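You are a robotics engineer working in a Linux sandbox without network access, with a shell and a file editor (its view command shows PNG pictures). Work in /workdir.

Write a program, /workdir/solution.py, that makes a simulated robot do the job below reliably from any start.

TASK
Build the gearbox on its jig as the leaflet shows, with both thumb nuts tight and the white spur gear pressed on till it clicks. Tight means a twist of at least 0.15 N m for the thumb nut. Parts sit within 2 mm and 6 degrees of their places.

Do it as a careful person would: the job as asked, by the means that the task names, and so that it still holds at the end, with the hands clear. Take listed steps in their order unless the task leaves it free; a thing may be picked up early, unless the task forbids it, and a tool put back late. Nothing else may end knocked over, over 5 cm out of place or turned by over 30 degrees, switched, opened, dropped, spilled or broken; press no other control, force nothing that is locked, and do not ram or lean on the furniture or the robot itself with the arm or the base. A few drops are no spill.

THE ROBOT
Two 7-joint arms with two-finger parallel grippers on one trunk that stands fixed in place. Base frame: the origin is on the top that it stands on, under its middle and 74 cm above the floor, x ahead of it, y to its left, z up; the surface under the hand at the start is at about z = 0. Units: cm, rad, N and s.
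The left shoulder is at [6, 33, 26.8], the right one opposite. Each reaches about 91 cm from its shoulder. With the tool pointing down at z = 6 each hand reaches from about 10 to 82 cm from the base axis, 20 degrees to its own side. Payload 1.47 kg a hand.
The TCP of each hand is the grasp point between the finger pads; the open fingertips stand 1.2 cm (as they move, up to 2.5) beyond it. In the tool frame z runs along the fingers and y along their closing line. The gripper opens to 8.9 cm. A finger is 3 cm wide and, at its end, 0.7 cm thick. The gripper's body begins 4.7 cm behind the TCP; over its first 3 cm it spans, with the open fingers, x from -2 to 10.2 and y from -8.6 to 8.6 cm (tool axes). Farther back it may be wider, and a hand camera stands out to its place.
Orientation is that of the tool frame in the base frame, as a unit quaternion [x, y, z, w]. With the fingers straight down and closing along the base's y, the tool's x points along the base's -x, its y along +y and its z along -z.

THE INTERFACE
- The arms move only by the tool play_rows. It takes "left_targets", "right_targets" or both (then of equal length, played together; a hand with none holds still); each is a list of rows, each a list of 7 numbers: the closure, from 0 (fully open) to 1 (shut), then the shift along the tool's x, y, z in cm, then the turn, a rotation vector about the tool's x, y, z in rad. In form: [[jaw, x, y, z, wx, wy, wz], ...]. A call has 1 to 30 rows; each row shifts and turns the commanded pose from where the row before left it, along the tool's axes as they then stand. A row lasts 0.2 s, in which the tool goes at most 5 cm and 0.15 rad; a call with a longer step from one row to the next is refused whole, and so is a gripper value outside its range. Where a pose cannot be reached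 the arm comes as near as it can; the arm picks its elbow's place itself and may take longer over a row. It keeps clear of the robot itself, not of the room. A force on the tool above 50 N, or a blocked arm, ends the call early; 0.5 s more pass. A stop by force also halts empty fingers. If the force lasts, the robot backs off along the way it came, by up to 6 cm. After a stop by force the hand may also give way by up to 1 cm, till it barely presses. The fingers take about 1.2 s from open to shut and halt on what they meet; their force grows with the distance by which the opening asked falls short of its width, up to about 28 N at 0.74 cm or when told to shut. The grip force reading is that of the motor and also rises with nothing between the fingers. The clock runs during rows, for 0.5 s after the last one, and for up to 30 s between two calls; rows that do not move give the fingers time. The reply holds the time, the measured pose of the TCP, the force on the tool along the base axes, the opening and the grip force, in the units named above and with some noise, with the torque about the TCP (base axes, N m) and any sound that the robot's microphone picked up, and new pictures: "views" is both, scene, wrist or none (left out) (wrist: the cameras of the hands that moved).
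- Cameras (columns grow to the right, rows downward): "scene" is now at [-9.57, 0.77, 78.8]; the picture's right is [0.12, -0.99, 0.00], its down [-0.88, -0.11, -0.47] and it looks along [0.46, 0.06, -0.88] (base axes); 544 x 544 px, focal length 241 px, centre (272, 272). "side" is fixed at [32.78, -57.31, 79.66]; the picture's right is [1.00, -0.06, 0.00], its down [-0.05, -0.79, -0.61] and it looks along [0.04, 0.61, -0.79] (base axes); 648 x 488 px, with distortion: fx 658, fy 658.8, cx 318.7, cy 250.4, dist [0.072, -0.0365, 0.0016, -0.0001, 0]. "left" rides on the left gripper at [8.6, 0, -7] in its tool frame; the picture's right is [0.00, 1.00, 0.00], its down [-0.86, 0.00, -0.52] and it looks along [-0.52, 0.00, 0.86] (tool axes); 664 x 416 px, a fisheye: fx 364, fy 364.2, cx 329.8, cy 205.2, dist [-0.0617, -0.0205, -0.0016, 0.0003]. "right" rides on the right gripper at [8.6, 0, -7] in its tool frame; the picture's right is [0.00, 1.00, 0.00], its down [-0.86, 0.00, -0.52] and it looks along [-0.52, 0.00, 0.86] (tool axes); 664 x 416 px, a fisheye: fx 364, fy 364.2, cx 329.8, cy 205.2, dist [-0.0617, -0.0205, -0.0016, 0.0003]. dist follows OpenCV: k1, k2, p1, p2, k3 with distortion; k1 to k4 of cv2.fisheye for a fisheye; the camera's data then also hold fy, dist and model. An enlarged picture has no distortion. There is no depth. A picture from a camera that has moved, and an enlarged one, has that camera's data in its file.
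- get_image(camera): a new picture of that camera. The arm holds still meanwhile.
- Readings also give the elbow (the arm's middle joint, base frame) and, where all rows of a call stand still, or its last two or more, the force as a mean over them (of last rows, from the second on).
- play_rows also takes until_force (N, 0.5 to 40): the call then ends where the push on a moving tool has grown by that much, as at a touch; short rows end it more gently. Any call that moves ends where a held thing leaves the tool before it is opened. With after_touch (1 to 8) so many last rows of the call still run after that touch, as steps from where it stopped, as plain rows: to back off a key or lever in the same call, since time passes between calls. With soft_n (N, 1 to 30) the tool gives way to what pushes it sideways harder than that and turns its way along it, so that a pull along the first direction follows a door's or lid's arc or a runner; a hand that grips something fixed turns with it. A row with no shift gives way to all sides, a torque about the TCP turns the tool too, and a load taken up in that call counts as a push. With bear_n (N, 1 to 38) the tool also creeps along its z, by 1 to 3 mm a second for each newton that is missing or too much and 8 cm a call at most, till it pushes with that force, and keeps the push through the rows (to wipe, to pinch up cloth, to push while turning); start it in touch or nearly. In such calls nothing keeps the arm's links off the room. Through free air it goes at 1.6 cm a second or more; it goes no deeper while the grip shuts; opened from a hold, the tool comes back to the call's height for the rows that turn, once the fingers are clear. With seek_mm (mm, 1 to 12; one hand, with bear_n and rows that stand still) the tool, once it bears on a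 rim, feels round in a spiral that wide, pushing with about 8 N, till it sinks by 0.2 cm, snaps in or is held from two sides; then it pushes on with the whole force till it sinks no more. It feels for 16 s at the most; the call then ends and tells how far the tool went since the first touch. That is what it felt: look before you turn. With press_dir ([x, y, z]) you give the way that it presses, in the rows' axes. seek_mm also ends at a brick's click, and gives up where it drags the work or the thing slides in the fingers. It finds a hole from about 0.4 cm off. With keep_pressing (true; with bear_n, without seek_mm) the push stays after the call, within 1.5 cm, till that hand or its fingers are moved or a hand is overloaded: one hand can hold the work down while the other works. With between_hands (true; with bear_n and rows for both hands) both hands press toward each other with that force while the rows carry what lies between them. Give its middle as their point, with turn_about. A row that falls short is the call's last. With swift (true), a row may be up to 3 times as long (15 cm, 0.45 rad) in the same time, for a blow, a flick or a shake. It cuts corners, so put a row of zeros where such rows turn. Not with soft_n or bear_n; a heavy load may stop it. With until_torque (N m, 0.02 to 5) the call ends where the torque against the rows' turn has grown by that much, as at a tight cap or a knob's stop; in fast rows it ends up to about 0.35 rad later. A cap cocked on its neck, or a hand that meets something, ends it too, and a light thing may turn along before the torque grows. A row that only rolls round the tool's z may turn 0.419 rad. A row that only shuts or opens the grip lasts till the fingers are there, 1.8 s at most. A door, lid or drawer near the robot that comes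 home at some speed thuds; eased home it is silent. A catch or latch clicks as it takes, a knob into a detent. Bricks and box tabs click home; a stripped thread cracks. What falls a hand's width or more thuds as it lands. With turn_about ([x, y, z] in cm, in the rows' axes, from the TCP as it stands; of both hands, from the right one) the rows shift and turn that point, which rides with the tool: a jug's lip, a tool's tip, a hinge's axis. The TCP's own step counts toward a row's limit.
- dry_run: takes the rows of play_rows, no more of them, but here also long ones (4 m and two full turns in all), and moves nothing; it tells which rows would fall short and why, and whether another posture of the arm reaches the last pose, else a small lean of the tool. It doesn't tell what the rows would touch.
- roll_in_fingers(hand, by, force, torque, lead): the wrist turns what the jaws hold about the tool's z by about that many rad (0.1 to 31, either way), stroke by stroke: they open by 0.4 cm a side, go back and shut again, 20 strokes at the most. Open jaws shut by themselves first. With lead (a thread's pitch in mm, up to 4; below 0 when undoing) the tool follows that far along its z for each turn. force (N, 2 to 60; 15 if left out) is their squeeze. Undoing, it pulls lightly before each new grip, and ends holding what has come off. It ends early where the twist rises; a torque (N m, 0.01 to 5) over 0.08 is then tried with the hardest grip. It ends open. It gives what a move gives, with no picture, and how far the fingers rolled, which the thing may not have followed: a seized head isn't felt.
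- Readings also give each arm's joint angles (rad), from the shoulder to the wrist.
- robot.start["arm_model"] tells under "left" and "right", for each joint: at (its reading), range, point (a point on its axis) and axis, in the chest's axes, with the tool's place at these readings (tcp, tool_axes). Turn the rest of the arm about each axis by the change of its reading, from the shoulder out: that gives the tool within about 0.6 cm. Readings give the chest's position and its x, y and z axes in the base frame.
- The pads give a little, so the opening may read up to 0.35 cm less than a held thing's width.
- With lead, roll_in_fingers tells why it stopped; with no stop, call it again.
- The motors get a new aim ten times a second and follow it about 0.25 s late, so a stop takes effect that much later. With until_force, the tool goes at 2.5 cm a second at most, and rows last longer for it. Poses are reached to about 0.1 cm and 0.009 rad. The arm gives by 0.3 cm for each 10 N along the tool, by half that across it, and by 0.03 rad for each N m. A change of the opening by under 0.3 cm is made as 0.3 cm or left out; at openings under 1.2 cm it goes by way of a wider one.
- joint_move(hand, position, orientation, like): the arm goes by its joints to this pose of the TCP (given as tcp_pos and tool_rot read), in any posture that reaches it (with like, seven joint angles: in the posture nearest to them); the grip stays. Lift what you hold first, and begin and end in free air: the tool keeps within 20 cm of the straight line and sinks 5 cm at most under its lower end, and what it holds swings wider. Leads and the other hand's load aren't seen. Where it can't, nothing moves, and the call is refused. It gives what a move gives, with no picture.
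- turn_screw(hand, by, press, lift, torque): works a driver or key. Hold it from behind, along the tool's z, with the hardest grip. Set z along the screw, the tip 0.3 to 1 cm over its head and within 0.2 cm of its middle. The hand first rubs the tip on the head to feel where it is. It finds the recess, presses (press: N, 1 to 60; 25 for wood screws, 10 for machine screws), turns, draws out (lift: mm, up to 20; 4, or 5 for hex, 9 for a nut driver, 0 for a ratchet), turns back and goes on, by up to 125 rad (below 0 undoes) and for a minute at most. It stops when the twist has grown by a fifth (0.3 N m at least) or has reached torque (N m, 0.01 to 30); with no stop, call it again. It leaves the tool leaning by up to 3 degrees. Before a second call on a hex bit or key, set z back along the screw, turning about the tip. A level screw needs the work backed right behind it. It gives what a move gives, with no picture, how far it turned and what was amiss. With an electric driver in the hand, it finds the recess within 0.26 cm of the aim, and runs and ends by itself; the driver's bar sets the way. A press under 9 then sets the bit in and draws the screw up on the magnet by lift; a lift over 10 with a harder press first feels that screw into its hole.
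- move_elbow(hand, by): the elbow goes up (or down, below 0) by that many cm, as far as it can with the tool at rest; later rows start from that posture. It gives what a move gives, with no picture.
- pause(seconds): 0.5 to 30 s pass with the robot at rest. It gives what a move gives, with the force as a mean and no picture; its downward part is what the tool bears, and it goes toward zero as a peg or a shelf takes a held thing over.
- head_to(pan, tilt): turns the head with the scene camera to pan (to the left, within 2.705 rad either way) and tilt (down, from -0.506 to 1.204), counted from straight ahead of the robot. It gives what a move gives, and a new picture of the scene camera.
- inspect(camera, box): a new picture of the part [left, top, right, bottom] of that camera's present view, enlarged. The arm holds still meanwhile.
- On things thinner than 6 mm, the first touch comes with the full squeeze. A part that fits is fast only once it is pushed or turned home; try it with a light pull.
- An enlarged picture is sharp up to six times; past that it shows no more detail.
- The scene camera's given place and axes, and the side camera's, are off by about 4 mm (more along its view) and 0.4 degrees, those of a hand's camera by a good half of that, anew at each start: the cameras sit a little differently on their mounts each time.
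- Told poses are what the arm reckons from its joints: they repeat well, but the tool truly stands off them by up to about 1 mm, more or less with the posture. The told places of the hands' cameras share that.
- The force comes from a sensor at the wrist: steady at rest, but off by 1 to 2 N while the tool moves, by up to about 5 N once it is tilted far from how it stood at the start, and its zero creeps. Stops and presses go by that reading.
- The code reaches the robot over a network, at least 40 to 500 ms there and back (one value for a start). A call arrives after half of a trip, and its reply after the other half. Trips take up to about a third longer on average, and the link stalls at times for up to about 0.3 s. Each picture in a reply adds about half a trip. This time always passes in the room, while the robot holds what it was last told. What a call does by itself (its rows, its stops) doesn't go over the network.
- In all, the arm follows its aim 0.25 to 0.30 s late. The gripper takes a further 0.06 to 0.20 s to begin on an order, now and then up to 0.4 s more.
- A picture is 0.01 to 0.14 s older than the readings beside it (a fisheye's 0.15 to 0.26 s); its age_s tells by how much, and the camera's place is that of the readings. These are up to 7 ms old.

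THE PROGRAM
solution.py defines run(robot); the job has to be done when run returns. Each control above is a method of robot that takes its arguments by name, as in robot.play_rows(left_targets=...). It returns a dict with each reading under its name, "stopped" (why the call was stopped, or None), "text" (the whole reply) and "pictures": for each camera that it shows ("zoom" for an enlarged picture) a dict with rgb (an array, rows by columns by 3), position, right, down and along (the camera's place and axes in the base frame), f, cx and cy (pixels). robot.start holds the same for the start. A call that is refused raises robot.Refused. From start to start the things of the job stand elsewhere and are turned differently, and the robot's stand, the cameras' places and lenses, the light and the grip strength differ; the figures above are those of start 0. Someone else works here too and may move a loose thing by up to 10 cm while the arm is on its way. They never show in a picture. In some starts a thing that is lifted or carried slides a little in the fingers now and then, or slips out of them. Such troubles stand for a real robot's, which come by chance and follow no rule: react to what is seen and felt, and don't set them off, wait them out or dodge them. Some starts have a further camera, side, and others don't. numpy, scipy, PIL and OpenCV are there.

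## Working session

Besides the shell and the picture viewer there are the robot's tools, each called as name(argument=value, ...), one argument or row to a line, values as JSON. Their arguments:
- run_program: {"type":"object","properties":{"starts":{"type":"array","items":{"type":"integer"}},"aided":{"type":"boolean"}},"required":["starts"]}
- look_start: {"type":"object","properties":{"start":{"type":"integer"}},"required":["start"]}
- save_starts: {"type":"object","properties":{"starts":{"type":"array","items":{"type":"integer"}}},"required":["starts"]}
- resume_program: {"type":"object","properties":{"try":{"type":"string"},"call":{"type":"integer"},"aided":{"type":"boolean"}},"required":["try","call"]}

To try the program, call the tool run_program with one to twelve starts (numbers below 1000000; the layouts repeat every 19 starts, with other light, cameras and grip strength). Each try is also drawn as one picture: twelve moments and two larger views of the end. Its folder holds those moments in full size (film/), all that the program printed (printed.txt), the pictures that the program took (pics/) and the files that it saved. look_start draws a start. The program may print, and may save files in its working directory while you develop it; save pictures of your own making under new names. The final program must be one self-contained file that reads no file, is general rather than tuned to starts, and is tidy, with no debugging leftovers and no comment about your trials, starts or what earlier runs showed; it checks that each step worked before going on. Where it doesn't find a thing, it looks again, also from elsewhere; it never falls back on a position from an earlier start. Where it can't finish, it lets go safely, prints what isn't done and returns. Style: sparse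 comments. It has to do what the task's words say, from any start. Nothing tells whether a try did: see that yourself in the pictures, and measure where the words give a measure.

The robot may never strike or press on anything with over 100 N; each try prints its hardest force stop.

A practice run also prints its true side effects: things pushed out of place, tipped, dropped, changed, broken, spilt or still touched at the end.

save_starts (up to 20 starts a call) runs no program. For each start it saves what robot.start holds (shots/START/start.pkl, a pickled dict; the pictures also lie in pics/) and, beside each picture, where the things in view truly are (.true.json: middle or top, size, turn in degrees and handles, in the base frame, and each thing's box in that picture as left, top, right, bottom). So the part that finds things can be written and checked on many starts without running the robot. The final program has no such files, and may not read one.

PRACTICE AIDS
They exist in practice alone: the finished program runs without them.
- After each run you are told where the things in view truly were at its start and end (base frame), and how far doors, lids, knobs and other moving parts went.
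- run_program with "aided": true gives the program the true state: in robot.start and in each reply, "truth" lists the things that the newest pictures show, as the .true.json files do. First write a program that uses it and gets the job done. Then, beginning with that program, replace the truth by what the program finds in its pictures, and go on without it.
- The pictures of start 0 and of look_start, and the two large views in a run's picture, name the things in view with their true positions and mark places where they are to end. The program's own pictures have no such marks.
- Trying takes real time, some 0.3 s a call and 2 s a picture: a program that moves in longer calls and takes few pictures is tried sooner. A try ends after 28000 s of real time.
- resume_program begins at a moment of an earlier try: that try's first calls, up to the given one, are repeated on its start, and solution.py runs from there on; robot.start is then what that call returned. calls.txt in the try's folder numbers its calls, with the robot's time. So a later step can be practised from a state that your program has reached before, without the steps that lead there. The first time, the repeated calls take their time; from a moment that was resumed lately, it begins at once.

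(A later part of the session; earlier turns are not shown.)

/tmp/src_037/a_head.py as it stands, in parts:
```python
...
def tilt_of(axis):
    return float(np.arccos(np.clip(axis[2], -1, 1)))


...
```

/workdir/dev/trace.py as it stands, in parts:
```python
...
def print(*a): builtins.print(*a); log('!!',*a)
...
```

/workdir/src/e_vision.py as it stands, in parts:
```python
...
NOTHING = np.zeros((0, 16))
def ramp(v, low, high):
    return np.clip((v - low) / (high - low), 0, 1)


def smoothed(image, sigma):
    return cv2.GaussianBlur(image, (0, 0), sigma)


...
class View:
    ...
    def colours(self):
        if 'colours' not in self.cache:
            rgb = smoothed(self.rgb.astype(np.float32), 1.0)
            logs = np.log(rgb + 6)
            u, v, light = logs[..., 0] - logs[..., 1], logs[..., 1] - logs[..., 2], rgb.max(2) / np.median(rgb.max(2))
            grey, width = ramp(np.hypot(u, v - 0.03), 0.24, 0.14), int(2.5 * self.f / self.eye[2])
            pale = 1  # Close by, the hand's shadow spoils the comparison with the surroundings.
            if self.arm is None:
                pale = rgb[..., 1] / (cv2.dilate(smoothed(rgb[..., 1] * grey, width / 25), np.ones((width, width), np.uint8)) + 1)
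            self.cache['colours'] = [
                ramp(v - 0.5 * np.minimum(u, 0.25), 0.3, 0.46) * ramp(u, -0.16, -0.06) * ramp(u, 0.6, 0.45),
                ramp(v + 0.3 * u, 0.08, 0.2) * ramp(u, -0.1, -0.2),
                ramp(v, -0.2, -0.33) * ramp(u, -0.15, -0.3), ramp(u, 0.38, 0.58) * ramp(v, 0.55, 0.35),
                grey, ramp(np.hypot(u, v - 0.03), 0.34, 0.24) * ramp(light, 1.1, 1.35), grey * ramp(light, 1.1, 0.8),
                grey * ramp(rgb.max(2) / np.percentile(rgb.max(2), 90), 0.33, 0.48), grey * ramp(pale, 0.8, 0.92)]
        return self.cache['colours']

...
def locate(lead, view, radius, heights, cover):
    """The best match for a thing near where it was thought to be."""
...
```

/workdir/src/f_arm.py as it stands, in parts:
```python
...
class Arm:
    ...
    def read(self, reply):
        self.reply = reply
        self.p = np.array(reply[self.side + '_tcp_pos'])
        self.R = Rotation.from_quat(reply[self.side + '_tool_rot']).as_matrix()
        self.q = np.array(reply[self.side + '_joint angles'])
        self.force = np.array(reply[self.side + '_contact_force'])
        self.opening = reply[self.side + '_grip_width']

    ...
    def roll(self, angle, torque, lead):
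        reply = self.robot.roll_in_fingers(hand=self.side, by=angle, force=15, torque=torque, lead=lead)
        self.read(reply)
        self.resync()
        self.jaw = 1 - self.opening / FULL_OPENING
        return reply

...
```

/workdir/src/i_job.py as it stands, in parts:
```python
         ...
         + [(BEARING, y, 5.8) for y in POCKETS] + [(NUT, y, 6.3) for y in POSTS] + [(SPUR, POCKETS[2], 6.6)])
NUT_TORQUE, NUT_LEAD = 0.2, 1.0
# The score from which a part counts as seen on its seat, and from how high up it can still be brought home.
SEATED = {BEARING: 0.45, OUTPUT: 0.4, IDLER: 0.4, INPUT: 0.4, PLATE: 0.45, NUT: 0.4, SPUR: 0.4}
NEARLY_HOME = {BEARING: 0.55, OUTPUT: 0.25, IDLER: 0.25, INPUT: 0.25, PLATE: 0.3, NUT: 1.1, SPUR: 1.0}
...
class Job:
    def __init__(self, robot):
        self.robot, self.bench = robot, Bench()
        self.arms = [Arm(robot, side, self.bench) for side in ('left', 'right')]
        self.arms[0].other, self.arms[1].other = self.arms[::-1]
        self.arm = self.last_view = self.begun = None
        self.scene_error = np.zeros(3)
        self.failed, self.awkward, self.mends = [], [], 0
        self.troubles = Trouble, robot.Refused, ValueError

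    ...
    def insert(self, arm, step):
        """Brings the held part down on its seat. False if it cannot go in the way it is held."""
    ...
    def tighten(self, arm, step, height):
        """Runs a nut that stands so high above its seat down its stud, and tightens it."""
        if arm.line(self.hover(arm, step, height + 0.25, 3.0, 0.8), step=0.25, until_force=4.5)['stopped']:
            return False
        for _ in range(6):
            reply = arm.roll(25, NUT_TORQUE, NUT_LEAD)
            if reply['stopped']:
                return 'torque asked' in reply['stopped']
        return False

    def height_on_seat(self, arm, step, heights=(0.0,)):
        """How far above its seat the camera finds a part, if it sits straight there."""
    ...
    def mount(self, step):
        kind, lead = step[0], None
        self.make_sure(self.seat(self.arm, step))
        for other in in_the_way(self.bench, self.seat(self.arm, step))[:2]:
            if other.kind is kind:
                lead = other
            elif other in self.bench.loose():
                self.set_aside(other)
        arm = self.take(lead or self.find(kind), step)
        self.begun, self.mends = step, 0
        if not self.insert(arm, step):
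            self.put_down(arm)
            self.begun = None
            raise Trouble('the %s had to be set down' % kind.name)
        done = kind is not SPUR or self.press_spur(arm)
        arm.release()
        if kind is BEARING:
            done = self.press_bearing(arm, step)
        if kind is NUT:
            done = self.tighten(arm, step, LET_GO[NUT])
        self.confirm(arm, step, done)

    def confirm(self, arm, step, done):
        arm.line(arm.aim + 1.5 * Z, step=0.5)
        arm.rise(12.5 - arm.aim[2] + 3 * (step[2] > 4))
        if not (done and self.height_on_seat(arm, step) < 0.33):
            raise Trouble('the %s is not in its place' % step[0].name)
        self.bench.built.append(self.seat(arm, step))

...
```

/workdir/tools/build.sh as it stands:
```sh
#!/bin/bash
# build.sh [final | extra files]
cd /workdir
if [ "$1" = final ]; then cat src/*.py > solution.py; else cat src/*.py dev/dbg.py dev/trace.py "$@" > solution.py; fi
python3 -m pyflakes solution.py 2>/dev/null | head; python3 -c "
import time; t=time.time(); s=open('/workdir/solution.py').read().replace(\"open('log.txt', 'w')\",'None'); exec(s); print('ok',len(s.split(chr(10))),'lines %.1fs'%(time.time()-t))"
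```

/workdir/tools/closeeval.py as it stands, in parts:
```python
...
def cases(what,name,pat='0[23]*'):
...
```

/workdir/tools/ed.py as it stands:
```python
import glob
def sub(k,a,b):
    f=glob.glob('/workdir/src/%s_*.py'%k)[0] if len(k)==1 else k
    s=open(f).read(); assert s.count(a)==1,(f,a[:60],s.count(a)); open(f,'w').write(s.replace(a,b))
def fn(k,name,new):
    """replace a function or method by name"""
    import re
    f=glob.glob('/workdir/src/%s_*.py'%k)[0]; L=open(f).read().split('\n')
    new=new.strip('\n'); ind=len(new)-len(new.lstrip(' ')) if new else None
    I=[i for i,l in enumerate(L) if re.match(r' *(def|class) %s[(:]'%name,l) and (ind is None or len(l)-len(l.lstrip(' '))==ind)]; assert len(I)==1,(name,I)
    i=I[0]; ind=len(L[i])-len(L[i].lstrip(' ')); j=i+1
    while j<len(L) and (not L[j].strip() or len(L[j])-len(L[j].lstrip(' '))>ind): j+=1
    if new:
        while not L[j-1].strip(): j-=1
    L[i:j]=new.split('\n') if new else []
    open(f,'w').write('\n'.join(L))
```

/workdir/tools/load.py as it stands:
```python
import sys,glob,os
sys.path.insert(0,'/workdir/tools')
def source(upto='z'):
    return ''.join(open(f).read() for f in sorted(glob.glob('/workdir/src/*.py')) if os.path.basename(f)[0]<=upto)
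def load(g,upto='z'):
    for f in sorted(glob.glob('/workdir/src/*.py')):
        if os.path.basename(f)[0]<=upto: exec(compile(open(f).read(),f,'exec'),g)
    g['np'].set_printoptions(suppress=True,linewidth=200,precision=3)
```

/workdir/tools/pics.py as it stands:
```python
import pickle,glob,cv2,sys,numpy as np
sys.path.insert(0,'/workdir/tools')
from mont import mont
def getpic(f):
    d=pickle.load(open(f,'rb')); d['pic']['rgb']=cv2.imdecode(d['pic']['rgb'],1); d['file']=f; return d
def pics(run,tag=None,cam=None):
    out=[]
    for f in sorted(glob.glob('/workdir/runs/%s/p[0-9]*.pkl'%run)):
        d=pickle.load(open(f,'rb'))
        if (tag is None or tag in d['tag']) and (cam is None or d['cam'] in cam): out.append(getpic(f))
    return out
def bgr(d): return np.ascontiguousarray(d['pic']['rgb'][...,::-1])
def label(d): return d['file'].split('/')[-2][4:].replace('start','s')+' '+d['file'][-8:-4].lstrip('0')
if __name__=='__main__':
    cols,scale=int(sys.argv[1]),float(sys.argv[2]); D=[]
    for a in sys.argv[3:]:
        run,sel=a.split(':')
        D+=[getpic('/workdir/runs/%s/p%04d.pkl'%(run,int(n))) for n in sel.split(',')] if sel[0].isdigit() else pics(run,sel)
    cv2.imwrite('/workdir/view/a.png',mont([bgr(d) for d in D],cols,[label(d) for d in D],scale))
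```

resume_program(
  try="037_start53",
  call=395,
  aided=true,
)

```text
start 53: the program ran to its end; ended at 1180 s after 8 calls; force stops 0; side effects: none; picture: runs/038_start53/film.png
truly, at the start (base frame, cm): gearbox bearing middle [34.0, 33.3, 1.7], turned -125.0 degrees; gearbox bearing middle [38.0, 30.5, 1.7], turned -125.0 degrees; gearbox bearing middle [41.9, 27.7, 1.7], turned -125.0 degrees; gearbox bearing middle [31.3, 29.3, 1.7], turned -125.0 degrees; gearbox bearing middle [35.2, 26.6, 1.7], turned -125.0 degrees; gearbox bearing middle [39.1, 23.8, 1.7], turned -125.0 degrees; output gear middle [8.6, -18.1, 2.1], turned 75.0 degrees; idler gear middle [21.7, 0.7, 2.1], turned -74.0 degrees; input gear middle [36.6, 12.4, 2.6], turned 36.0 degrees; top plate middle [39.5, 3.3, 0.5], turned -84.0 degrees; thumb nut middle [22.2, 10.4, 0.6], turned -6.0 degrees; thumb nut middle [46.5, 12.6, 0.6], turned 14.0 degrees; spur gear middle [45.6, -17.9, 1.5], turned -41.0 degrees; bearing board middle [36.6, 28.5, 0.8], turned -125.0 degrees; gear block middle [35.4, -16.3, 0.6], turned -60.0 degrees; gearbox leaflet middle [60.3, 9.2, 13.3], turned -93.0 degrees
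truly, at the end (base frame, cm): gearbox bearing middle [29.5, 9.5, 6.2], turned -157.0 degrees; gearbox bearing middle [29.5, 6.0, 6.2], turned -157.0 degrees; gearbox bearing middle [29.5, 2.4, 6.2], turned -158.0 degrees; gearbox bearing middle [29.5, 9.6, 2.8], turned -159.0 degrees; gearbox bearing middle [29.5, 6.0, 2.8], turned -156.0 degrees; gearbox bearing middle [29.5, 2.4, 2.8], turned -112.0 degrees; output gear middle [29.5, 2.4, 4.6], turned 51.0 degrees; idler gear middle [29.5, 6.0, 4.6], turned -68.0 degrees; input gear middle [29.5, 9.6, 5.1], turned 8.0 degrees; top plate middle [29.5, 5.9, 5.9], turned -90.0 degrees; thumb nut middle [29.5, -1.6, 6.9], turned -44.0 degrees; thumb nut middle [29.5, 13.6, 6.9], turned 16.0 degrees; spur gear middle [29.5, 9.6, 7.4], turned 47.0 degrees; bearing board middle [36.6, 28.6, 0.8], turned -125.0 degrees; gear block middle [35.3, -16.3, 0.6], turned -60.0 degrees; gearbox leaflet middle [60.3, 9.2, 13.3], turned -93.0 degrees
23 {'soft_n': 2} [29.6, 9.63, 9.7] [-1.3, -0.2, 21.7] [ 0.01 -0.   -0.  ] : snap
1.5 {'soft_n': 2} [29.55, 9.49, 9.75] [1.5, 3.3, 2.4] [ 0.02 -0.01  0.  ] 
29 {'soft_n': 2} [29.65, 9.63, 9.73] [-0.1, 0.5, 28.3] [ 0.01 -0.   -0.  ] 
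1.5 {'soft_n': 2} [29.57, 9.51, 9.76] [1.3, 3.5, 2.5] [ 0.01  0.   -0.  ] 
36 {'soft_n': 2} [29.65, 9.71, 9.74] [-0.5, 0.2, 35.7] [-0.01  0.01 -0.  ] 
1.5 {'soft_n': 2} [29.54, 9.52, 9.79] [0.9, 2.6, 4.8] [ 0.    0.01 -0.  ] 
[29.53, 9.51, 9.78] [-0.4, 1.3, 0.8]
{'stopped': None, 'time': 1180.2, 'head pan, tilt': [0.136, 1.098], 'fingers rolled': 0.209, 'strokes': 1}
```

```bash
cd /workdir; cat > /tmp/e.py <<'E'
exec(open('/workdir/tools/ed.py').read())
sub('i','NUT_TORQUE, NUT_LEAD = 0.2, 1.0\n','NUT_TORQUE, NUT_LEAD = 0.2, 1.0\nNUT_RUN = 32  # A nut that goes tight after less of a turn may be cocked on its stud.\n')
sub('i','self.failed, self.awkward, self.mends = [], [], 0','self.failed, self.awkward, self.mends, self.turned = [], [], 0, 0')
sub('i','self.begun, self.mends = step, 0','self.begun, self.mends, self.turned = step, 0, 0')
sub('i','''            reply = arm.roll(25, NUT_TORQUE, NUT_LEAD)
''','''            reply = arm.roll(25, NUT_TORQUE, NUT_LEAD)
            self.turned += reply['fingers rolled']
''')
sub('i','''        if not (done and self.height_on_seat(arm, step) < 0.33):''','''        if not (done and (NUT_RUN < self.turned < 2 * NUT_RUN or self.height_on_seat(arm, step) < 0.33)):''')
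E
python3 /tmp/e.py; W=200 tools/lg 037_start22 265 330 | grep -v '^ *\[[0-9]*\] jm' | cut -c1-150 | tail -42; echo ....; W=150 tools/lg 037_start22 400 433 | grep -v '^ *\[[0-9]*\] jm'; echo ....; W=150 tools/lg 037_start77 500 545 | grep -v '^ *\[[0-9]*\] jm'
```

```text
 plan_grasp: right 8.38 hold 0 open 2.2 direct 0 pitch 1.90 tilt 0.33
 plan_grasp: left 8.26 hold 0 open 2.2 direct 0 pitch 1.90 tilt 0.33
 [181] t438 jm r [34.5 -6.76 43.3]
 [182] t440 jm r [12.74 3.99 10.39]
 pic183 locate: input[11.5 3.07 1.04] t89 s0.66 TRUE d[-0.1 -0.03 -0.16] t90
 plan_grasp: right 8.40 hold 0 open 2.2 direct 0 pitch 1.90 tilt 0.37
 plan_grasp: left 8.95 hold 0 open 2.2 direct 0 pitch 1.90 tilt 0.37
 [184] t450 r [12.73 3.98 10.43] f [0.7 0.3 -0.2] w 2.16 
 [185] t455 jm r [10.65 3.42 10.01]
 pic186 sharpen: input[11.59 3.09 1.13] t92 s0.51 TRUE d[-0.01 -0.01 -0.07] t90
> close [9.87 2.81 3.19]
 [187] t462 r [9.84 2.84 3.3] f [0.4 0.3 -0.1] w 2.16 {uf4.5}
 [188] t464 r [9.85 2.83 3.31] f [0.4 0.2 0.1] w 0.75 
 [189] t467 r [9.83 2.79 6.24] f [0.1 0.1 -0.8] w 0.75 {uf12}
 [190] t469 r [9.9 2.73 14.32] f [0.5 -0.2 -1.] w 0.75 
> insert input gear
 pic191 check_hold: in tool [-4.77 0.01 0.84] axis [0.95 -0. 0.3] s0.65 TRUE d[0.02 -0.01 -0.07] t90
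 insert: False
> put_down
 pic192 check_hold: in tool [-4.77 0.01 0.84] axis [0.95 -0. 0.3] s0.65 TRUE d[0.02 -0.01 0.03] t90
 [193] t474 jm r [31.25 -16.8 11.74]
 [194] t480 r [31.24 -16.83 4.77] f [0.2 -0.4 -0.3] w 0.75 {uf3} STOP29
 [195] t482 pause r [31.24 -16.83 4.77] f [0.2 -0.3 -0.6] w 0.75 {seconds: 0.6}
 [196] t483 r [31.24 -16.83 4.76] f [0.3 -0.4 -1.] w 1.77 
 [197] t485 r [31.86 -18.99 5.92] f [0.2 0.6 -0.6] w 1.77 
 [198] t486 r [31.82 -18.95 9.51] f [0.3 0.1 -0.6] w 1.77 
!! input gear: the input gear had to be set down
> recover
 [199] t487 r [31.84 -18.95 9.49] f [0.5 -0.2 -0.6] w 1.77 
> MOUNT input gear
> take input[31.14 -16.47 2.] t45 s2.00
 plan_grasp: right 1.57 hold 0 open 2.2 direct 1 pitch 0.00 tilt 0.78
 plan_grasp: left 2.22 hold 0 open 2.2 direct 1 pitch 0.40 tilt 0.41
 [200] t509 jm r [31.79 -18.95 17.49]
 [201] t511 jm r [30.18 -15.51 11.19]
 pic202 locate: input[31.41 -16.18 1.16] t65 s0.68 TRUE d[0.11 -0.08 -0.24] t65
 plan_grasp: right 1.85 hold 0 open 2.2 direct 1 pitch 0.40 tilt 0.73
 plan_grasp: left 2.92 hold 0 open 2.2 direct 1 pitch 0.80 tilt 0.37
 [203] t526 r [30.18 -15.49 11.17] f [0.4 -0.1 -0.1] w 2.16 
 [204] t529 jm r [30.16 -12.12 12.91]
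 [205] t530 jm r [30.16 -12.12 9.91]
 pic206
....
> MOUNT upper output bearing
> take beari[14.66 22.55 1.65] t5 s1.34
 plan_grasp: right 4.06 hold 0 open 3.6 direct 0 pitch 0.20 tilt 0.19
 plan_grasp: left 5.10 hold 0 open 3.6 direct 0 pitch 0.40 tilt 0.44
 [246] t636 jm r [20.21 19.34 9.21]
 pic247 locate: beari[14.79 22.36 1.66] t0 s0.86 TRUE d[0.09 -0.04 -0.04] t0
 plan_grasp: right 3.64 hold 0 open 3.6 direct 0 pitch 0.20 tilt 0.20
 plan_grasp: left 5.41 hold 0 open 3.6 direct 0 pitch 0.40 tilt 0.40
 [248] t653 r [20.23 19.32 9.2] f [0.5 0.1 0.4] w 3.6 
 [249] t655 jm r [15. 21.44 9.68]
 pic250 sharpen: beari[14.79 22.34 1.62] t0 s0.87 TRUE d[0.09 -0.06 -0.08] t0
> close [14.89 21.89 3.95]
 [251] t662 r [14.93 21.83 3.96] f [0.1 0.1 -0.2] w 3.6 {uf4.5}
 [252] t664 r [14.91 21.92 3.94] f [0.2 0.1 0.3] w 2.19 
 [253] t667 r [14.92 21.83 6.96] f [0.1 0.2 -0.2] w 2.19 {uf12}
 [254] t668 r [14.9 21.89 9.74] f [0.2 0.2 -0.1] w 2.19 
> insert bearing
 pic255 check_hold: in tool [0.1 -0. 2.7] axis [-0.18 -0.01 -0.98] s0.77 TRUE d[0.01 -0.09 0.03] t1
 insert: False
> put_down
 pic256 check_hold: in tool [0.1 -0. 2.7] axis [-0.19 -0.01 -0.98] s0.77 TRUE d[0.01 -0.09 0.03] t1
 [257] t673 jm r [31.14 3.46 9.8]
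 [258] t679 r [31.13 3.46 2.86] f [0.5 0. 0.] w 2.19 {uf3} STOP27
 [259] t680 pause r [31.13 3.46 2.86] f [0.2 -0.2 0.1] w 2.19 {seconds: 0.6}
 [260] t682 r [31.21 3.34 2.83] f [0.4 0. 0.1] w 3.21 
 [261] t684 r [31.21 3.26 5.32] f [0.3 0. 0.] w 3.21 
 [262] t686 r [31.19 3.22 9.53] f [0.3 -0.3 -0.3] w 3.21 
!! upper output bearing: the bearing had to be set down
> recover
 [263] t687 r [31.2 3.25 9.54] f [0.4 -0.3 0.] w 3.21 
....
 [298] t811 pause r [17.76 -32.98 66.12] f [0.5 -0.2 -0.3] w 1.76 {seconds: 0.6}
 insert: True
 [299] t813 l [24.51 34.59 8.86] f [-0.7 -0.2 -0.5] w 3.19 
 [300] t814 l [24.49 34.61 10.37] f [-0.7 -0.2 -0.6] w 3.19 
 [301] t815 l [24.47 34.69 10.01] f [-0.8 -0.3 -0.5] w 3.19 {uf5}
 [302] t816 l [24.47 34.7 10.01] f [-0.7 -0.1 -0.6] w 1.28 
 [303] t819 l [24.49 34.7 9.02] f [-0.8 -0.4 0.6] w 1.28 {uf5} STOP14
 press_bearing: True
 [304] t821 l [24.45 34.66 10.62] f [-1. -0.3 -0.7] w 1.28 
 [305] t822 l [24.44 34.69 15.63] f [-0.3 -0.2 -0.9] w 1.28 
> in_place bearing
 pic306 assembly: d [0.05 0.01 0.] yaw -0.0029
 height_on_seat: 0.17 beari[24.45 34.69 6.33] t0 s0.88 TRUE d[-0.05 0.09 0.13] t0
 mount: DONE
> MOUNT right thumb nut
> take thumb[15.15 30.69 0.6] t0 s1.40
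 plan_grasp: left inf
 plan_grasp: right inf
 [307] t827 jm l [20.36 30.69 12.19]
 pic308 locate: thumb[15.22 30.58 0.71] t1 s0.82 TRUE d[0.12 -0.02 0.11] t0
 plan_grasp: left inf
 plan_grasp: right inf
!! right thumb nut: the thumb nut could not be grasped where it lay
> recover
 [309] t832 l [20.39 30.67 12.24] f [-0.4 -0.5 -0.5] w 1.28 
> MOUNT right thumb nut
> take thumb[37.67 11.82 0.6] t0 s1.38
 plan_grasp: left 1.10 hold 0 open 3.4 direct 1 pitch 0.00 tilt 0.00
 plan_grasp: right 1.41 hold 0 open 3.4 direct 1 pitch 0.00 tilt 0.00
 [310] t842 jm l [38.83 12.5 9.8]
 pic311 locate: thumb[37.66 12.01 0.5] t0 s0.75 TRUE d[-0.04 0.01 -0.1] t0
 plan_grasp: left 0.59 hold 0 open 3.4 direct 1 pitch 0.00 tilt 0.00
 plan_grasp: right 1.42 hold 0 open 3.4 direct 1 pitch 0.00 tilt 0.00
 [312] t851 l [38.83 12.51 9.78] f [-1.2 -0.4 -0.9] w 3.4 
 [313] t853 jm l [37.69 12.03 9.48]
 pic314 sharpen: thumb[37.67 12.05 0.53] t1 s0.80 TRUE d[-0.03 0.05 -0.07] t0
> close [37.67 12.08 2.79]
 [315] t859 l [37.68 12.09 2.72] f [-0.6 -0.2 -0.6] w 3.4 {uf4.5}
 [316] t861 l [37.69 12.08 2.73] f [-0.7 -0.2 -0.6] w 1.95 
 [317] t864 l [37.68 12.16 5.75] f [-0.7 -0.5 -1.4] w 1.95 {uf12}
 [318] t865 l [37.64 12.14 9.74] f [-0.7 0. -1.2] w 1.95 
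> insert thumb nut
```

```bash
cd /workdir; tools/build.sh
```

```text
ok 2170 lines 1.1s
!! ok 2170 lines 1.1s
```

run_program(
  starts=[101,109,116,117],
  aided=true,
)

```text
start 101: the program ran to its end; ended at 2486 s after 435 calls; force stops 0; side effects: none; picture: runs/039_start101/film.png
truly, at the start (base frame, cm): gearbox bearing middle [13.0, 19.4, 1.7], turned -95.0 degrees; gearbox bearing middle [17.7, 19.0, 1.7], turned -95.0 degrees; gearbox bearing middle [22.5, 18.6, 1.7], turned -95.0 degrees; gearbox bearing middle [12.6, 14.6, 1.7], turned -95.0 degrees; gearbox bearing middle [17.4, 14.2, 1.7], turned -95.0 degrees; gearbox bearing middle [22.1, 13.8, 1.7], turned -95.0 degrees; output gear middle [45.9, -3.7, 2.1], turned 70.0 degrees; idler gear middle [45.9, 15.9, 2.1], turned 80.0 degrees; input gear middle [37.8, -3.8, 2.6], turned 66.0 degrees; top plate middle [36.6, 8.2, 0.5], turned -97.0 degrees; thumb nut middle [23.4, -6.4, 0.6], turned 76.0 degrees; thumb nut middle [15.0, -14.3, 0.6], turned -136.0 degrees; spur gear middle [29.0, -22.8, 2.0], turned 12.0 degrees; gear block middle [29.9, -19.1, 0.6], turned -96.0 degrees; sand board middle [29.0, -31.1, 1.7], turned 0.0 degrees; gearbox leaflet middle [61.1, 4.9, 13.3], turned -90.0 degrees
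truly, at the end (base frame, cm): gearbox bearing middle [29.5, 9.6, 6.2], turned -97.0 degrees; gearbox bearing middle [29.5, 2.4, 6.2], turned -123.0 degrees; gearbox bearing middle [29.5, 6.0, 2.8], turned -128.0 degrees; gearbox bearing middle [29.5, 6.0, 6.2], turned -123.0 degrees; gearbox bearing middle [29.5, 9.6, 2.8], turned -141.0 degrees; gearbox bearing middle [29.5, 2.4, 2.8], turned -91.0 degrees; output gear middle [29.5, 2.4, 4.6], turned 87.0 degrees; idler gear middle [29.5, 6.0, 4.6], turned 74.0 degrees; input gear middle [29.5, 9.6, 5.1], turned 86.0 degrees; top plate middle [29.5, 6.1, 5.9], turned -90.0 degrees; thumb nut middle [29.4, 13.6, 6.9], turned -67.0 degrees; thumb nut middle [29.5, -1.6, 6.9], turned -119.0 degrees; spur gear middle [29.0, -22.8, 2.0], turned 12.0 degrees; bearing board middle [17.6, 16.6, 0.8], turned -95.0 degrees; gearbox leaflet middle [61.1, 4.9, 13.3], turned -90.0 degrees; gear block middle [29.9, -19.1, 0.6], turned -96.0 degrees
right thumb nut: the thumb nut slipped out
left thumb nut: the thumb nut had to be set down
left thumb nut: the thumb nut is not in its place
left thumb nut: the thumb nut is not in its place
left thumb nut: the thumb nut is not in its place
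 else R), **options)
           ~~~~~~~~~^^^^^^^^^^^^^^^^^^^^^^^^^^^^^^^^^^^^^^^^^^^^^^^^^^^^^^^^^^^^^^^^^^^^^^
  File "solution.py", line 1051, in play
    self.after(reply)
    ~~~~~~~~~~^^^^^^^
  File "solution.py", line 2167, in after_
    if r['time']>G_.get('LIMIT',2300): raise SystemError('too long')
                                       ^^^^^^^^^^^^^^^^^^^^^^^^^^^^^
SystemError: too long

start 109: the program ran to its end; ended at 1343 s after 389 calls; force stops 0; side effects: none; picture: runs/039_start109/film.png
truly, at the start (base frame, cm): gearbox bearing middle [14.4, 20.1, 1.7], turned -98.0 degrees; gearbox bearing middle [19.1, 19.4, 1.7], turned -98.0 degrees; gearbox bearing middle [23.9, 18.7, 1.7], turned -98.0 degrees; gearbox bearing middle [13.7, 15.4, 1.7], turned -98.0 degrees; gearbox bearing middle [18.4, 14.7, 1.7], turned -98.0 degrees; gearbox bearing middle [23.2, 14.0, 1.7], turned -98.0 degrees; output gear middle [34.6, -2.6, 2.1], turned 175.0 degrees; idler gear middle [21.8, 3.3, 2.1], turned 75.0 degrees; input gear middle [9.2, -10.8, 2.6], turned -98.0 degrees; top plate middle [40.5, -4.0, 0.5], turned -87.0 degrees; thumb nut middle [33.2, 28.1, 0.6], turned -78.0 degrees; thumb nut middle [45.1, 8.8, 0.6], turned 59.0 degrees; spur gear middle [19.1, -33.0, 0.8], turned -113.0 degrees; gear block middle [31.3, -24.0, 0.6], turned -90.0 degrees; bearing board middle [18.8, 17.0, 0.8], turned -98.0 degrees; gearbox leaflet middle [60.0, -10.9, 13.3], turned -93.0 degrees
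truly, at the end (base frame, cm): gearbox bearing middle [29.5, -0.3, 6.2], turned -68.0 degrees; gearbox bearing middle [29.6, -4.0, 6.2], turned -128.0 degrees; gearbox bearing middle [29.5, -0.4, 2.8], turned -146.0 degrees; gearbox bearing middle [29.5, -7.6, 6.2], turned -113.0 degrees; gearbox bearing middle [29.5, -4.0, 2.8], turned -112.0 degrees; gearbox bearing middle [29.5, -7.6, 2.8], turned -99.0 degrees; output gear middle [29.5, -7.6, 4.6], turned 167.0 degrees; idler gear middle [29.5, -4.0, 4.6], turned 58.0 degrees; input gear middle [29.5, -0.3, 5.1], turned -135.0 degrees; top plate middle [29.6, -3.9, 5.9], turned -90.0 degrees; thumb nut middle [29.5, 3.6, 6.9], turned -91.0 degrees; thumb nut middle [29.5, -11.6, 6.9], turned 22.0 degrees; spur gear middle [19.1, -33.0, 0.8], turned -113.0 degrees; bearing board middle [18.8, 17.0, 0.8], turned -99.0 degrees
lower idler bearing: the bearing slipped out
right thumb nut: the grasp of the thumb nut failed
^^^^^^^^^^^^^^^^^^^^^^^^^^^^^^^^^^^^^^^^^^^^^
                                  cv2.TM_CCORR) for layer, part in zip(layers, parts))
                                  ^^^^^^^^^^^^^
cv2.error: OpenCV(4.12.0) /io/opencv/modules/imgproc/src/templmatch.cpp:1168: error: (-215:Assertion failed) (depth == CV_8U || depth == CV_32F) && type == _templ.type() && _img.dims() <= 2 in function 'matchTemplate'

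start 116: the program ran to its end; ended at 1166 s after 335 calls; force stops 0; side effects: none; picture: runs/039_start116/film.png
truly, at the start (base frame, cm): gearbox bearing middle [13.3, 59.1, 1.7], turned -82.0 degrees; gearbox bearing middle [18.1, 59.8, 1.7], turned -82.0 degrees; gearbox bearing middle [22.8, 60.5, 1.7], turned -82.0 degrees; gearbox bearing middle [14.0, 54.4, 1.7], turned -82.0 degrees; gearbox bearing middle [18.7, 55.1, 1.7], turned -82.0 degrees; gearbox bearing middle [23.5, 55.7, 1.7], turned -82.0 degrees; output gear middle [47.1, 16.9, 2.1], turned -119.0 degrees; idler gear middle [9.8, 13.9, 2.1], turned -168.0 degrees; input gear middle [23.2, 43.2, 2.6], turned 135.0 degrees; top plate middle [40.2, 35.2, 0.5], turned -111.0 degrees; thumb nut middle [17.1, 36.3, 0.6], turned -160.0 degrees; thumb nut middle [37.9, 56.0, 0.6], turned 163.0 degrees; spur gear middle [24.2, 32.5, 1.3], turned 117.0 degrees; light bar middle [45.5, -5.0, 1.1], turned 0.0 degrees; clamp nut middle [40.0, -8.0, 0.6], turned -90.0 degrees; sand board middle [29.0, -1.1, 1.7], turned 0.0 degrees
truly, at the end (base frame, cm): gearbox bearing middle [29.5, 32.4, 6.2], turned -52.0 degrees; gearbox bearing middle [29.5, 39.6, 2.8], turned -97.0 degrees; gearbox bearing middle [29.5, 36.0, 2.8], turned -112.0 degrees; gearbox bearing middle [29.5, 39.6, 6.2], turned -53.0 degrees; gearbox bearing middle [29.5, 36.0, 6.2], turned -68.0 degrees; gearbox bearing middle [29.5, 32.4, 2.8], turned -142.0 degrees; output gear middle [29.5, 32.4, 4.6], turned -100.0 degrees; idler gear middle [29.5, 36.0, 4.6], turned 166.0 degrees; input gear middle [29.5, 39.6, 5.1], turned 165.0 degrees; top plate middle [29.6, 36.0, 5.9], turned -90.0 degrees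; thumb nut middle [29.5, 28.4, 6.9], turned 148.0 degrees; thumb nut middle [29.5, 43.6, 6.9], turned -175.0 degrees; spur gear middle [24.2, 32.5, 1.3], turned 117.0 degrees; gear block middle [31.3, 16.0, 0.6], turned -90.0 degrees; bearing board middle [18.4, 57.4, 0.8], turned -82.0 degrees; sand board middle [29.0, -1.1, 1.7], turned 0.0 degrees
^^^^^^^^^^^^^^^^^^^^^^^^^^^^^^^^^^^^^^^^^^^^^
                                  cv2.TM_CCORR) for layer, part in zip(layers, parts))
                                  ^^^^^^^^^^^^^
cv2.error: OpenCV(4.12.0) /io/opencv/modules/imgproc/src/templmatch.cpp:1168: error: (-215:Assertion failed) (depth == CV_8U || depth == CV_32F) && type == _templ.type() && _img.dims() <= 2 in function 'matchTemplate'

start 117: the program ran to its end; ended at 1480 s after 467 calls; force stops 0; side effects: none; picture: runs/039_start117/film.png
truly, at the start (base frame, cm): gearbox bearing middle [14.7, 22.4, 1.7], turned -72.0 degrees; gearbox bearing middle [19.3, 23.9, 1.7], turned -72.0 degrees; gearbox bearing middle [23.8, 25.4, 1.7], turned -72.0 degrees; gearbox bearing middle [16.1, 17.9, 1.7], turned -72.0 degrees; gearbox bearing middle [20.7, 19.3, 1.7], turned -72.0 degrees; gearbox bearing middle [25.3, 20.8, 1.7], turned -72.0 degrees; output gear middle [13.6, -5.3, 2.1], turned -23.0 degrees; idler gear middle [24.6, -3.3, 2.1], turned -161.0 degrees; input gear middle [16.1, 4.5, 3.4], turned 6.0 degrees; top plate middle [33.3, -0.1, 0.5], turned -103.0 degrees; thumb nut middle [30.9, 30.0, 0.6], turned 0.0 degrees; thumb nut middle [32.6, 12.4, 0.6], turned -8.0 degrees; spur gear middle [12.0, -16.5, 2.0], turned 85.0 degrees; gearbox leaflet middle [51.7, -0.2, 13.3], turned -87.0 degrees; bearing board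 middle [20.0, 21.6, 0.8], turned -72.0 degrees; gear block middle [15.8, -19.1, 0.6], turned -106.0 degrees
truly, at the end (base frame, cm): gearbox bearing middle [19.5, -2.6, 6.2], turned -105.0 degrees; gearbox bearing middle [19.5, 1.0, 6.2], turned -37.0 degrees; gearbox bearing middle [19.5, 4.6, 6.2], turned -103.0 degrees; gearbox bearing middle [19.5, -2.6, 2.8], turned -54.0 degrees; gearbox bearing middle [19.5, 1.0, 2.8], turned -100.0 degrees; gearbox bearing middle [19.5, 4.6, 2.8], turned -41.0 degrees; output gear middle [19.5, -2.6, 4.6], turned -32.0 degrees; idler gear middle [19.5, 1.0, 4.6], turned -152.0 degrees; input gear middle [19.5, 4.6, 5.1], turned -13.0 degrees; top plate middle [19.5, 1.1, 5.9], turned -90.0 degrees; thumb nut middle [19.5, 8.6, 6.9], turned -14.0 degrees; thumb nut middle [19.5, -6.6, 6.9], turned -19.0 degrees; spur gear middle [12.0, -16.5, 2.0], turned 85.0 degrees; gear block middle [15.8, -19.1, 0.6], turned -106.0 degrees; sand board middle [19.0, -36.1, 1.7], turned 0.0 degrees; board rest middle [19.0, -39.0, 0.7], turned 0.0 degrees
input gear: the input gear is not where it was
input gear: the input gear is not where it was
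input gear: the input gear is not where it was
input gear: the input gear is not where it was
input gear: the input gear is not where it was
upper output bearing: the bearing had to be set down
^^^^^^^^^^^^^^^^^^^^^^^^^^^^^^^^^^^^^^^^^^^^^
                                  cv2.TM_CCORR) for layer, part in zip(layers, parts))
                                  ^^^^^^^^^^^^^
cv2.error: OpenCV(4.12.0) /io/opencv/modules/imgproc/src/templmatch.cpp:1168: error: (-215:Assertion failed) (depth == CV_8U || depth == CV_32F) && type == _templ.type() && _img.dims() <= 2 in function 'matchTemplate'
```

```bash
cd /workdir; cat > /tmp/e.py <<'E'
exec(open('/workdir/tools/ed.py').read())
sub('e','''            grey, width = ramp(np.hypot(u, v - 0.03), 0.24, 0.14), int(2.5 * self.f / self.eye[2])
            pale = 1  # Close by, the hand's shadow spoils the comparison with the surroundings.
            if self.arm is None:
                pale = rgb[..., 1] / (cv2.dilate(smoothed(rgb[..., 1] * grey, width / 25), np.ones((width, width), np.uint8)) + 1)
''','''            grey = pale = ramp(np.hypot(u, v - 0.03), 0.24, 0.14)
            if self.arm is None:  # Close by, the hand's shadow would spoil the comparison with the surroundings.
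                width = int(2.5 * self.f / self.eye[2])
                palest = cv2.dilate(smoothed(rgb[..., 1] * grey, width / 25), np.ones((width, width), np.uint8))
                pale = grey * ramp(rgb[..., 1] / (palest + 1), 0.8, 0.92)
''')
sub('e','0.33, 0.48), grey * ramp(pale, 0.8, 0.92)]','0.33, 0.48), pale]')
E
python3 /tmp/e.py; cat > /tmp/v.py <<'E'
import sys; sys.path.insert(0,'/workdir/tools')
exec(open('/workdir/tools/closeeval.py').read().split("if __name__")[0])
for run,n,v,t,ok in cases('locate','spur gear','037_start22'):
    v.arm=1; r=locate(t,v,2.2,(0,1.5),NOTHING); print(n,ok,'%.2f %.2f'%(t.score,r.score),np.degrees(tilt_of(r.axis)).round(),end='; ',flush=True)
E
python3 /tmp/v.py; echo; grep -n '!!\|MOUNT.*nut' runs/039_start101/log.txt
```

```text
420 False 0.57 0.35 117.0; 422 False 0.55 0.29 31.0; 424 False 0.40 0.27 32.0; 441 False 0.58 0.36 118.0; 443 False 0.57 0.34 123.0; 450 False 0.54 0.30 29.0; 452 False 0.45 0.31 31.0; 469 False 0.57 0.34 37.0; 471 False 0.54 0.29 7.0; 473 False 0.51 0.28 31.0; 491 False 0.36 0.25 22.0; 494 False 0.47 0.27 40.0; 496 False 0.54 0.34 115.0; 515 False 0.41 0.20 26.0; 517 False 0.29 0.29 35.0; 522 False 0.25 0.19 32.0; 525 False 0.56 0.24 26.0; 527 False 0.49 0.29 122.0; 539 True 0.64 0.64 1.0; 557 True 0.76 0.76 0.0; 
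461:> MOUNT right thumb nut
483:!! right thumb nut: the thumb nut slipped out
516:> MOUNT right thumb nut
565:> MOUNT left thumb nut
598:!! left thumb nut: the thumb nut had to be set down
601:> MOUNT left thumb nut
650:!! left thumb nut: the thumb nut is not in its place
674:!! left thumb nut: the thumb nut is not in its place
698:!! left thumb nut: the thumb nut is not in its place
```

```bash
cd /workdir; W=190 tools/lg 039_start101 565 730 | grep -v '^ *\[[0-9]*\] jm\|plan_grasp' | sed 's/{by: 25, force: 15, torque: 0.2, lead: 1.0}//'
```

```text
> MOUNT left thumb nut
> take thumb[17.03 2.47 0.93] t23 s1.08
 [332] t875 jm r [17.03 3.82 10.13]
 pic333 locate: thumb[16.69 2.65 0.94] t90 s0.76 TRUE d[-0.11 0.15 -0.06] t90
 [334] t882 r [17.03 3.91 10.14] f [0.1 -1.1 -0.4] w 3.38 
 [335] t884 jm r [17.62 2.71 9.72]
 pic336 sharpen: thumb[16.74 2.5 0.71] t90 s0.72 TRUE d[-0.06 0. -0.29] t90
> close [17.56 2.79 2.9]
 [337] t890 r [17.56 2.85 2.88] f [0. -0.9 -0.1] w 3.38 {uf4.5}
 [338] t892 r [17.55 2.85 2.86] f [0. -1. -0.2] w 1.98 
 [339] t894 r [17.56 2.85 5.91] f [-0.1 -1. -0.4] w 1.98 {uf12}
 [340] t896 r [17.56 2.82 10.] f [0. -0.8 -0.6] w 1.98 
> insert thumb nut
 pic341 check_hold: in tool [-1.29 0.02 2.03] axis [1. -0. -0.04] s0.79 TRUE d[0.01 -0.06 -0.06] t90
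 insert: False
> put_down
 pic342 check_hold: in tool [-1.29 0.02 2.03] axis [1. -0. -0.04] s0.79 TRUE d[0.01 -0.06 -0.06] t90
 [343] t898 jm r [17.54 2.85 13.02]
 [344] t902 jm r [17.94 -11.3 12.73]
 [345] t903 jm r [17.94 -11.3 9.73]
 [346] t910 r [17.89 -11.25 2.81] f [-0.1 -0.9 0.4] w 1.98 {uf3} STOP28
 [347] t911 pause r [17.88 -11.25 2.81] f [0. -0.9 0.3] w 1.98 {seconds: 0.6}
 [348] t912 r [17.88 -11.25 2.81] f [-0.2 -0.9 0.1] w 2.96 
 [349] t914 r [19.56 -12.18 4.32] f [-0.4 -1. -0.2] w 2.96 
 [350] t915 r [19.5 -12.16 9.65] f [-0.3 -0.9 -0.2] w 2.96 
!! left thumb nut: the thumb nut had to be set down
> recover
 [351] t916 r [19.51 -12.15 9.64] f [-0.3 -0.9 -0.1] w 2.96 
> MOUNT left thumb nut
> take thumb[16.92 -10.68 1.01] t37 s2.00
 [352] t931 jm r [16.81 -11.52 10.52]
 [353] t932 jm r [16.25 -9.51 13.2]
 [354] t933 jm r [16.25 -9.51 10.21]
 pic355 locate: thumb[17.55 -11.09 0.56] t1 s0.80 TRUE d[0.05 0.01 -0.04] t180
 [356] t946 r [16.3 -9.48 10.26] f [-0.1 -1.2 0.] w 3.34 
 [357] t948 jm r [17.54 -11.07 9.48]
 pic358 sharpen: thumb[17.57 -11.12 0.53] t1 s0.84 TRUE d[0.07 -0.02 -0.07] t180
> close [17.58 -11.1 2.79]
 [359] t955 r [17.63 -11.06 2.81] f [0.1 -1. 0.3] w 3.34 {uf4.5}
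 [360] t956 r [17.63 -11.06 2.8] f [0. -1.1 0.2] w 2.01 
 [361] t959 r [17.59 -11.1 5.84] f [-0.2 -1.1 -0.4] w 2.01 {uf12}
 [362] t960 r [17.61 -11.08 9.89] f [0.2 -1. -0.4] w 2.01 
> insert thumb nut
 pic363 check_hold: in tool [-0.06 0.02 2.85] axis [-0.01 -0. -1.] s0.85 TRUE d[-0.01 -0.04 -0.06] t180
 [364] t964 jm r [29.55 13.73 12.25]
 [365] t965 r [29.49 13.73 11.56] f [0. -1.2 -0.3] w 2.01 {uf5}
 pic366 check_hold: in tool [-0.07 0.02 2.85] axis [-0. 0. -1.] s0.84 TRUE d[0.05 -0.05 -0.09] t180
 assembly: d [0.01 0.02 0.] yaw 0.0014
 line_up: goal [29.55 13.74 9.15]
 [367] t967 r [29.5 13.7 10.97] f [0. -1.2 -0.4] w 2.01 {uf5}
 [368] t972 r [29.49 13.71 9.14] f [-0.1 -1.6 0.5] w 2.01 {uf3.5} STOP20
 [369] t973 pause r [29.5 13.72 9.14] f [0. -1.4 0.1] w 2.01 {seconds: 0.6}
 insert: True
 [370] t974 r [29.5 13.72 9.14] f [0.2 -1.2 0.] w 3.0 
 [371] t975 r [29.5 13.72 9.14] f [0.1 -1.4 0.] w 3.0 
 [372] t976 r [29.59 13.8 10.47] f [-0.1 -1.3 -0.1] w 3.0 
 [373] t978 jm r [29.53 13.65 10.67]
 pic374 assembly: d [0. 0.01 0.01] yaw 0.0001
 [375] t979 r [29.55 13.6 9.66] f [0. -1.2 -0.1] w 3.0 {uf4.5}
 [376] t1041 roll_ r [29.56 13.59 9.64] f [0. -1. -0.3] w 3.08  fingers rolled: 18.5 strokes: 7
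 [377] t1101 roll_ r [29.56 13.53 9.63] f [-0.3 -1.3 -0.3] w 2.96  fingers rolled: 15.708 strokes: 6
 [378] t1161 roll_ r [29.44 13.6 9.71] f [-0.2 -1.2 -0.5] w 2.96  fingers rolled: 15.533 strokes: 6
 [379] t1226 roll_ r [29.45 13.51 9.63] f [-0.4 -1.1 -0.5] w 2.96  fingers rolled: 15.708 strokes: 6
 [380] t1286 roll_ r [29.5 13.59 9.72] f [-0.2 -1.3 -0.7] w 3.0  fingers rolled: 15.708 strokes: 6
 [381] t1350 roll_ r [29.73 13.58 10.06] f [-0.1 -1.6 -0.7] w 0.0  fingers rolled: 12.566 strokes: 5 the grip shut on nothing
 tighten: False
 [382] t1352 r [29.84 13.63 11.55] f [-0.1 -1.3 -0.8] w 0.0 
 [383] t1353 r [29.81 13.61 15.49] f [-0.2 -1.2 -0.8] w 0.0 
!! left thumb nut: the thumb nut is not in its place
> recover
 [384] t1354 r [29.82 13.62 15.46] f [-0.1 -1.5 -0.7] w 0.0 
> make_good
 [385] t1355 jm r [29.53 15. 16.1]
> in_place thumb nut
 pic386 assembly: d [-0.02 0.05 0.] yaw 0.0011
 height_on_seat: 0.03 thumb[29.5 13.86 7.18] t3 s0.65 TRUE d[0. 0.26 0.28] t180
 [387] t1357 r [29.51 15.02 16.13] f [-0.1 -1.6 -0.7] w 3.0 
 [388] t1358 r [29.5 15.02 16.13] f [-0.1 -1.4 -0.6] w 3.0 
 [389] t1359 jm r [29.53 13.65 10.51]
 pic390 assembly: d [-0.04 -0.01 -0.01] yaw 0.0003
 [391] t1361 r [29.51 13.69 9.1] f [-0.1 -1.5 -0.9] w 3.0 {uf4.5}
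 [392] t1422 roll_ r [29.57 13.59 9.12] f [-0.2 -1.3 -0.4] w 3.08  fingers rolled: 19.024 strokes: 7
 [393] t1482 roll_ r [29.57 13.54 9.23] f [0.1 -1.6 -0.5] w 2.96  fingers rolled: 15.708 strokes: 6
 [394] t1543 roll_ r [29.52 13.52 9.44] f [-0.2 -1.8 -0.8] w 2.96  fingers rolled: 15.533 strokes: 6
 [395] t1603 roll_ r [29.55 13.57 9.49] f [-0.1 -1.5 -0.6] w 2.96  fingers rolled: 15.708 strokes: 6
 [396] t1663 roll_ r [29.49 13.58 9.58] f [0. -1.2 -0.8] w 2.96  fingers rolled: 15.708 strokes: 6
 [397] t1723 roll_ r [29.51 13.61 9.56] f [-0.2 -1.3 -0.7] w 2.96  fingers rolled: 15.708 strokes: 6
 tighten: False
 [398] t1724 r [29.49 13.59 11.04] f [-0.2 -1.3 -0.8] w 2.96 
 [399] t1726 r [29.51 13.58 15.46] f [-0.1 -1.4 -0.8] w 2.96 
!! left thumb nut: the thumb nut is not in its place
> recover
 [400] t1726 r [29.51 13.57 15.43] f [-0.1 -1.3 -0.7] w 2.96 
> make_good
 [401] t1728 jm r [29.53 12.3 16.1]
> in_place thumb nut
 pic402 assembly: d [-0.07 -0.06 0.] yaw 0.0005
 height_on_seat: -0.06 thumb[29.46 13.33 7.13] t2 s0.63 TRUE d[-0.04 -0.27 0.23] t180
 [403] t1729 r [29.53 12.37 16.13] f [0. -1.3 -0.5] w 2.96 
 [404] t1730 r [29.53 12.37 16.13] f [-0.1 -1.4 -0.7] w 2.96 
 [405] t1732 jm r [29.51 13.64 10.51]
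 pic406 assembly: d [-0.05 -0.04 0.01] yaw 0.0010
 [407] t1734 r [29.49 13.65 9.13] f [-0.1 -1.3 -0.5] w 2.96 {uf4.5}
 [408] t1794 roll_ r [29.54 13.58 9.16] f [-0.2 -1.6 -0.7] w 2.96  fingers rolled: 16.406 strokes: 6
 [409] t1854 roll_ r [29.57 13.68 9.1] f [-0.1 -1.5 -0.8] w 2.96  fingers rolled: 15.708 strokes: 6
 [410] t1914 roll_ r [29.56 13.58 9.13] f [-0.1 -1.6 -1.] w 2.96  fingers rolled: 15.708 strokes: 6
 [411] t1974 roll_ r [29.6 13.6 9.36] f [-0.2 -1.7 -1.2] w 3.0  fingers rolled: 15.708 strokes: 6
 [412] t2035 roll_ r [29.56 13.56 9.44] f [-0.2 -1.5 -1.3] w 3.08  fingers rolled: 15.533 strokes: 6
 [413] t2095 roll_ r [29.62 13.45 9.49] f [-0.2 -1.9 -1.3] w 2.96  fingers rolled: 15.708 strokes: 6
 tighten: False
 [414] t2096 r [29.61 13.5 11.02] f [-0.2 -1.9 -1.4] w 2.96 
 [415] t2098 r [29.54 13.52 15.53] f [-0.3 -2. -1.5] w 2.96 
!! left thumb nut: the thumb nut is not in its place
> recover
 [416] t2099 r [29.55 13.52 15.51] f [-0.2 -2.1 -1.5] w 2.96 
> make_good
 [417] t2100 jm r [40.21 4.06 33.25]
 [418] t2102 jm r [41.91 -10.79 49.12]
 [419] t2104 jm r [33.5 -25.05 60.69]
 [420] t2106 jm r [17.67 -32.99 66.13]
 [421] t2108 jm l [36.1 20.36 45.46]
 [422] t2109 jm l [30.83 13.3 16.1]
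> in_place thumb nut
 pic423 assembly: d [0.03 0.01 0.01] yaw 0.0000
 height_on_seat: -0.10 thumb[29.64 13.51 7.15] t2 s0.68 TRUE d[0.14 -0.09 0.25] t180
 [424] t2112 l [30.77 13.38 16.17] f [0.3 0.4 -0.2] w 3.04 
 [425] t2114 l [30.78 13.26 16.04] f [0.1 0.6 -0.1] w 3.04 
 [426] t2115 jm l [29.39 13.63 10.51]
 pic427 assembly: d [0.08 -0.03 -0.] yaw 0.0011
 [428] t2117 l [29.46 13.55 9.07] f [0.3 0.5 -0.3] w 3.04 {uf4.5}
 [429] t2182 roll_ l [29.43 13.64 9.03] f [0.2 0.6 -0.5] w 2.96  fingers rolled: 19.897 strokes: 7
 [430] t2242 roll_ l [29.39 13.65 9.05] f [0.3 0.3 -0.5] w 3.0  fingers rolled: 15.708 strokes: 6
 [431] t2303 roll_ l [29.47 13.55 9.] f [0.6 0.3 -0.3] w 3.0  fingers rolled: 15.708 strokes: 6
 [432] t2363 roll_ l [29.47 13.67 8.99] f [0.3 0.5 -0.4] w 3.0  fingers rolled: 15.708 strokes: 6
 [433] t2424 roll_ l [29.36 13.67 9.02] f [0.3 0.2 -0.2] w 3.0  fingers rolled: 15.708 strokes: 6
 [434] t2485 roll_ l [29.42 13.65 9.13] f [0.2 0.4 -0.4] w 3.0  fingers rolled: 15.708 strokes: 6
 tighten: False
 [435] t2486 l [29.44 13.69 10.57] f [0.1 0.5 -0.3] w 3.0 
Traceback (most recent call last):
 File "solution.py", line 2161, in run
 try: _run(SPY)
 ~~~~^^^^^
 File "solution.py", line 2075, in run
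```

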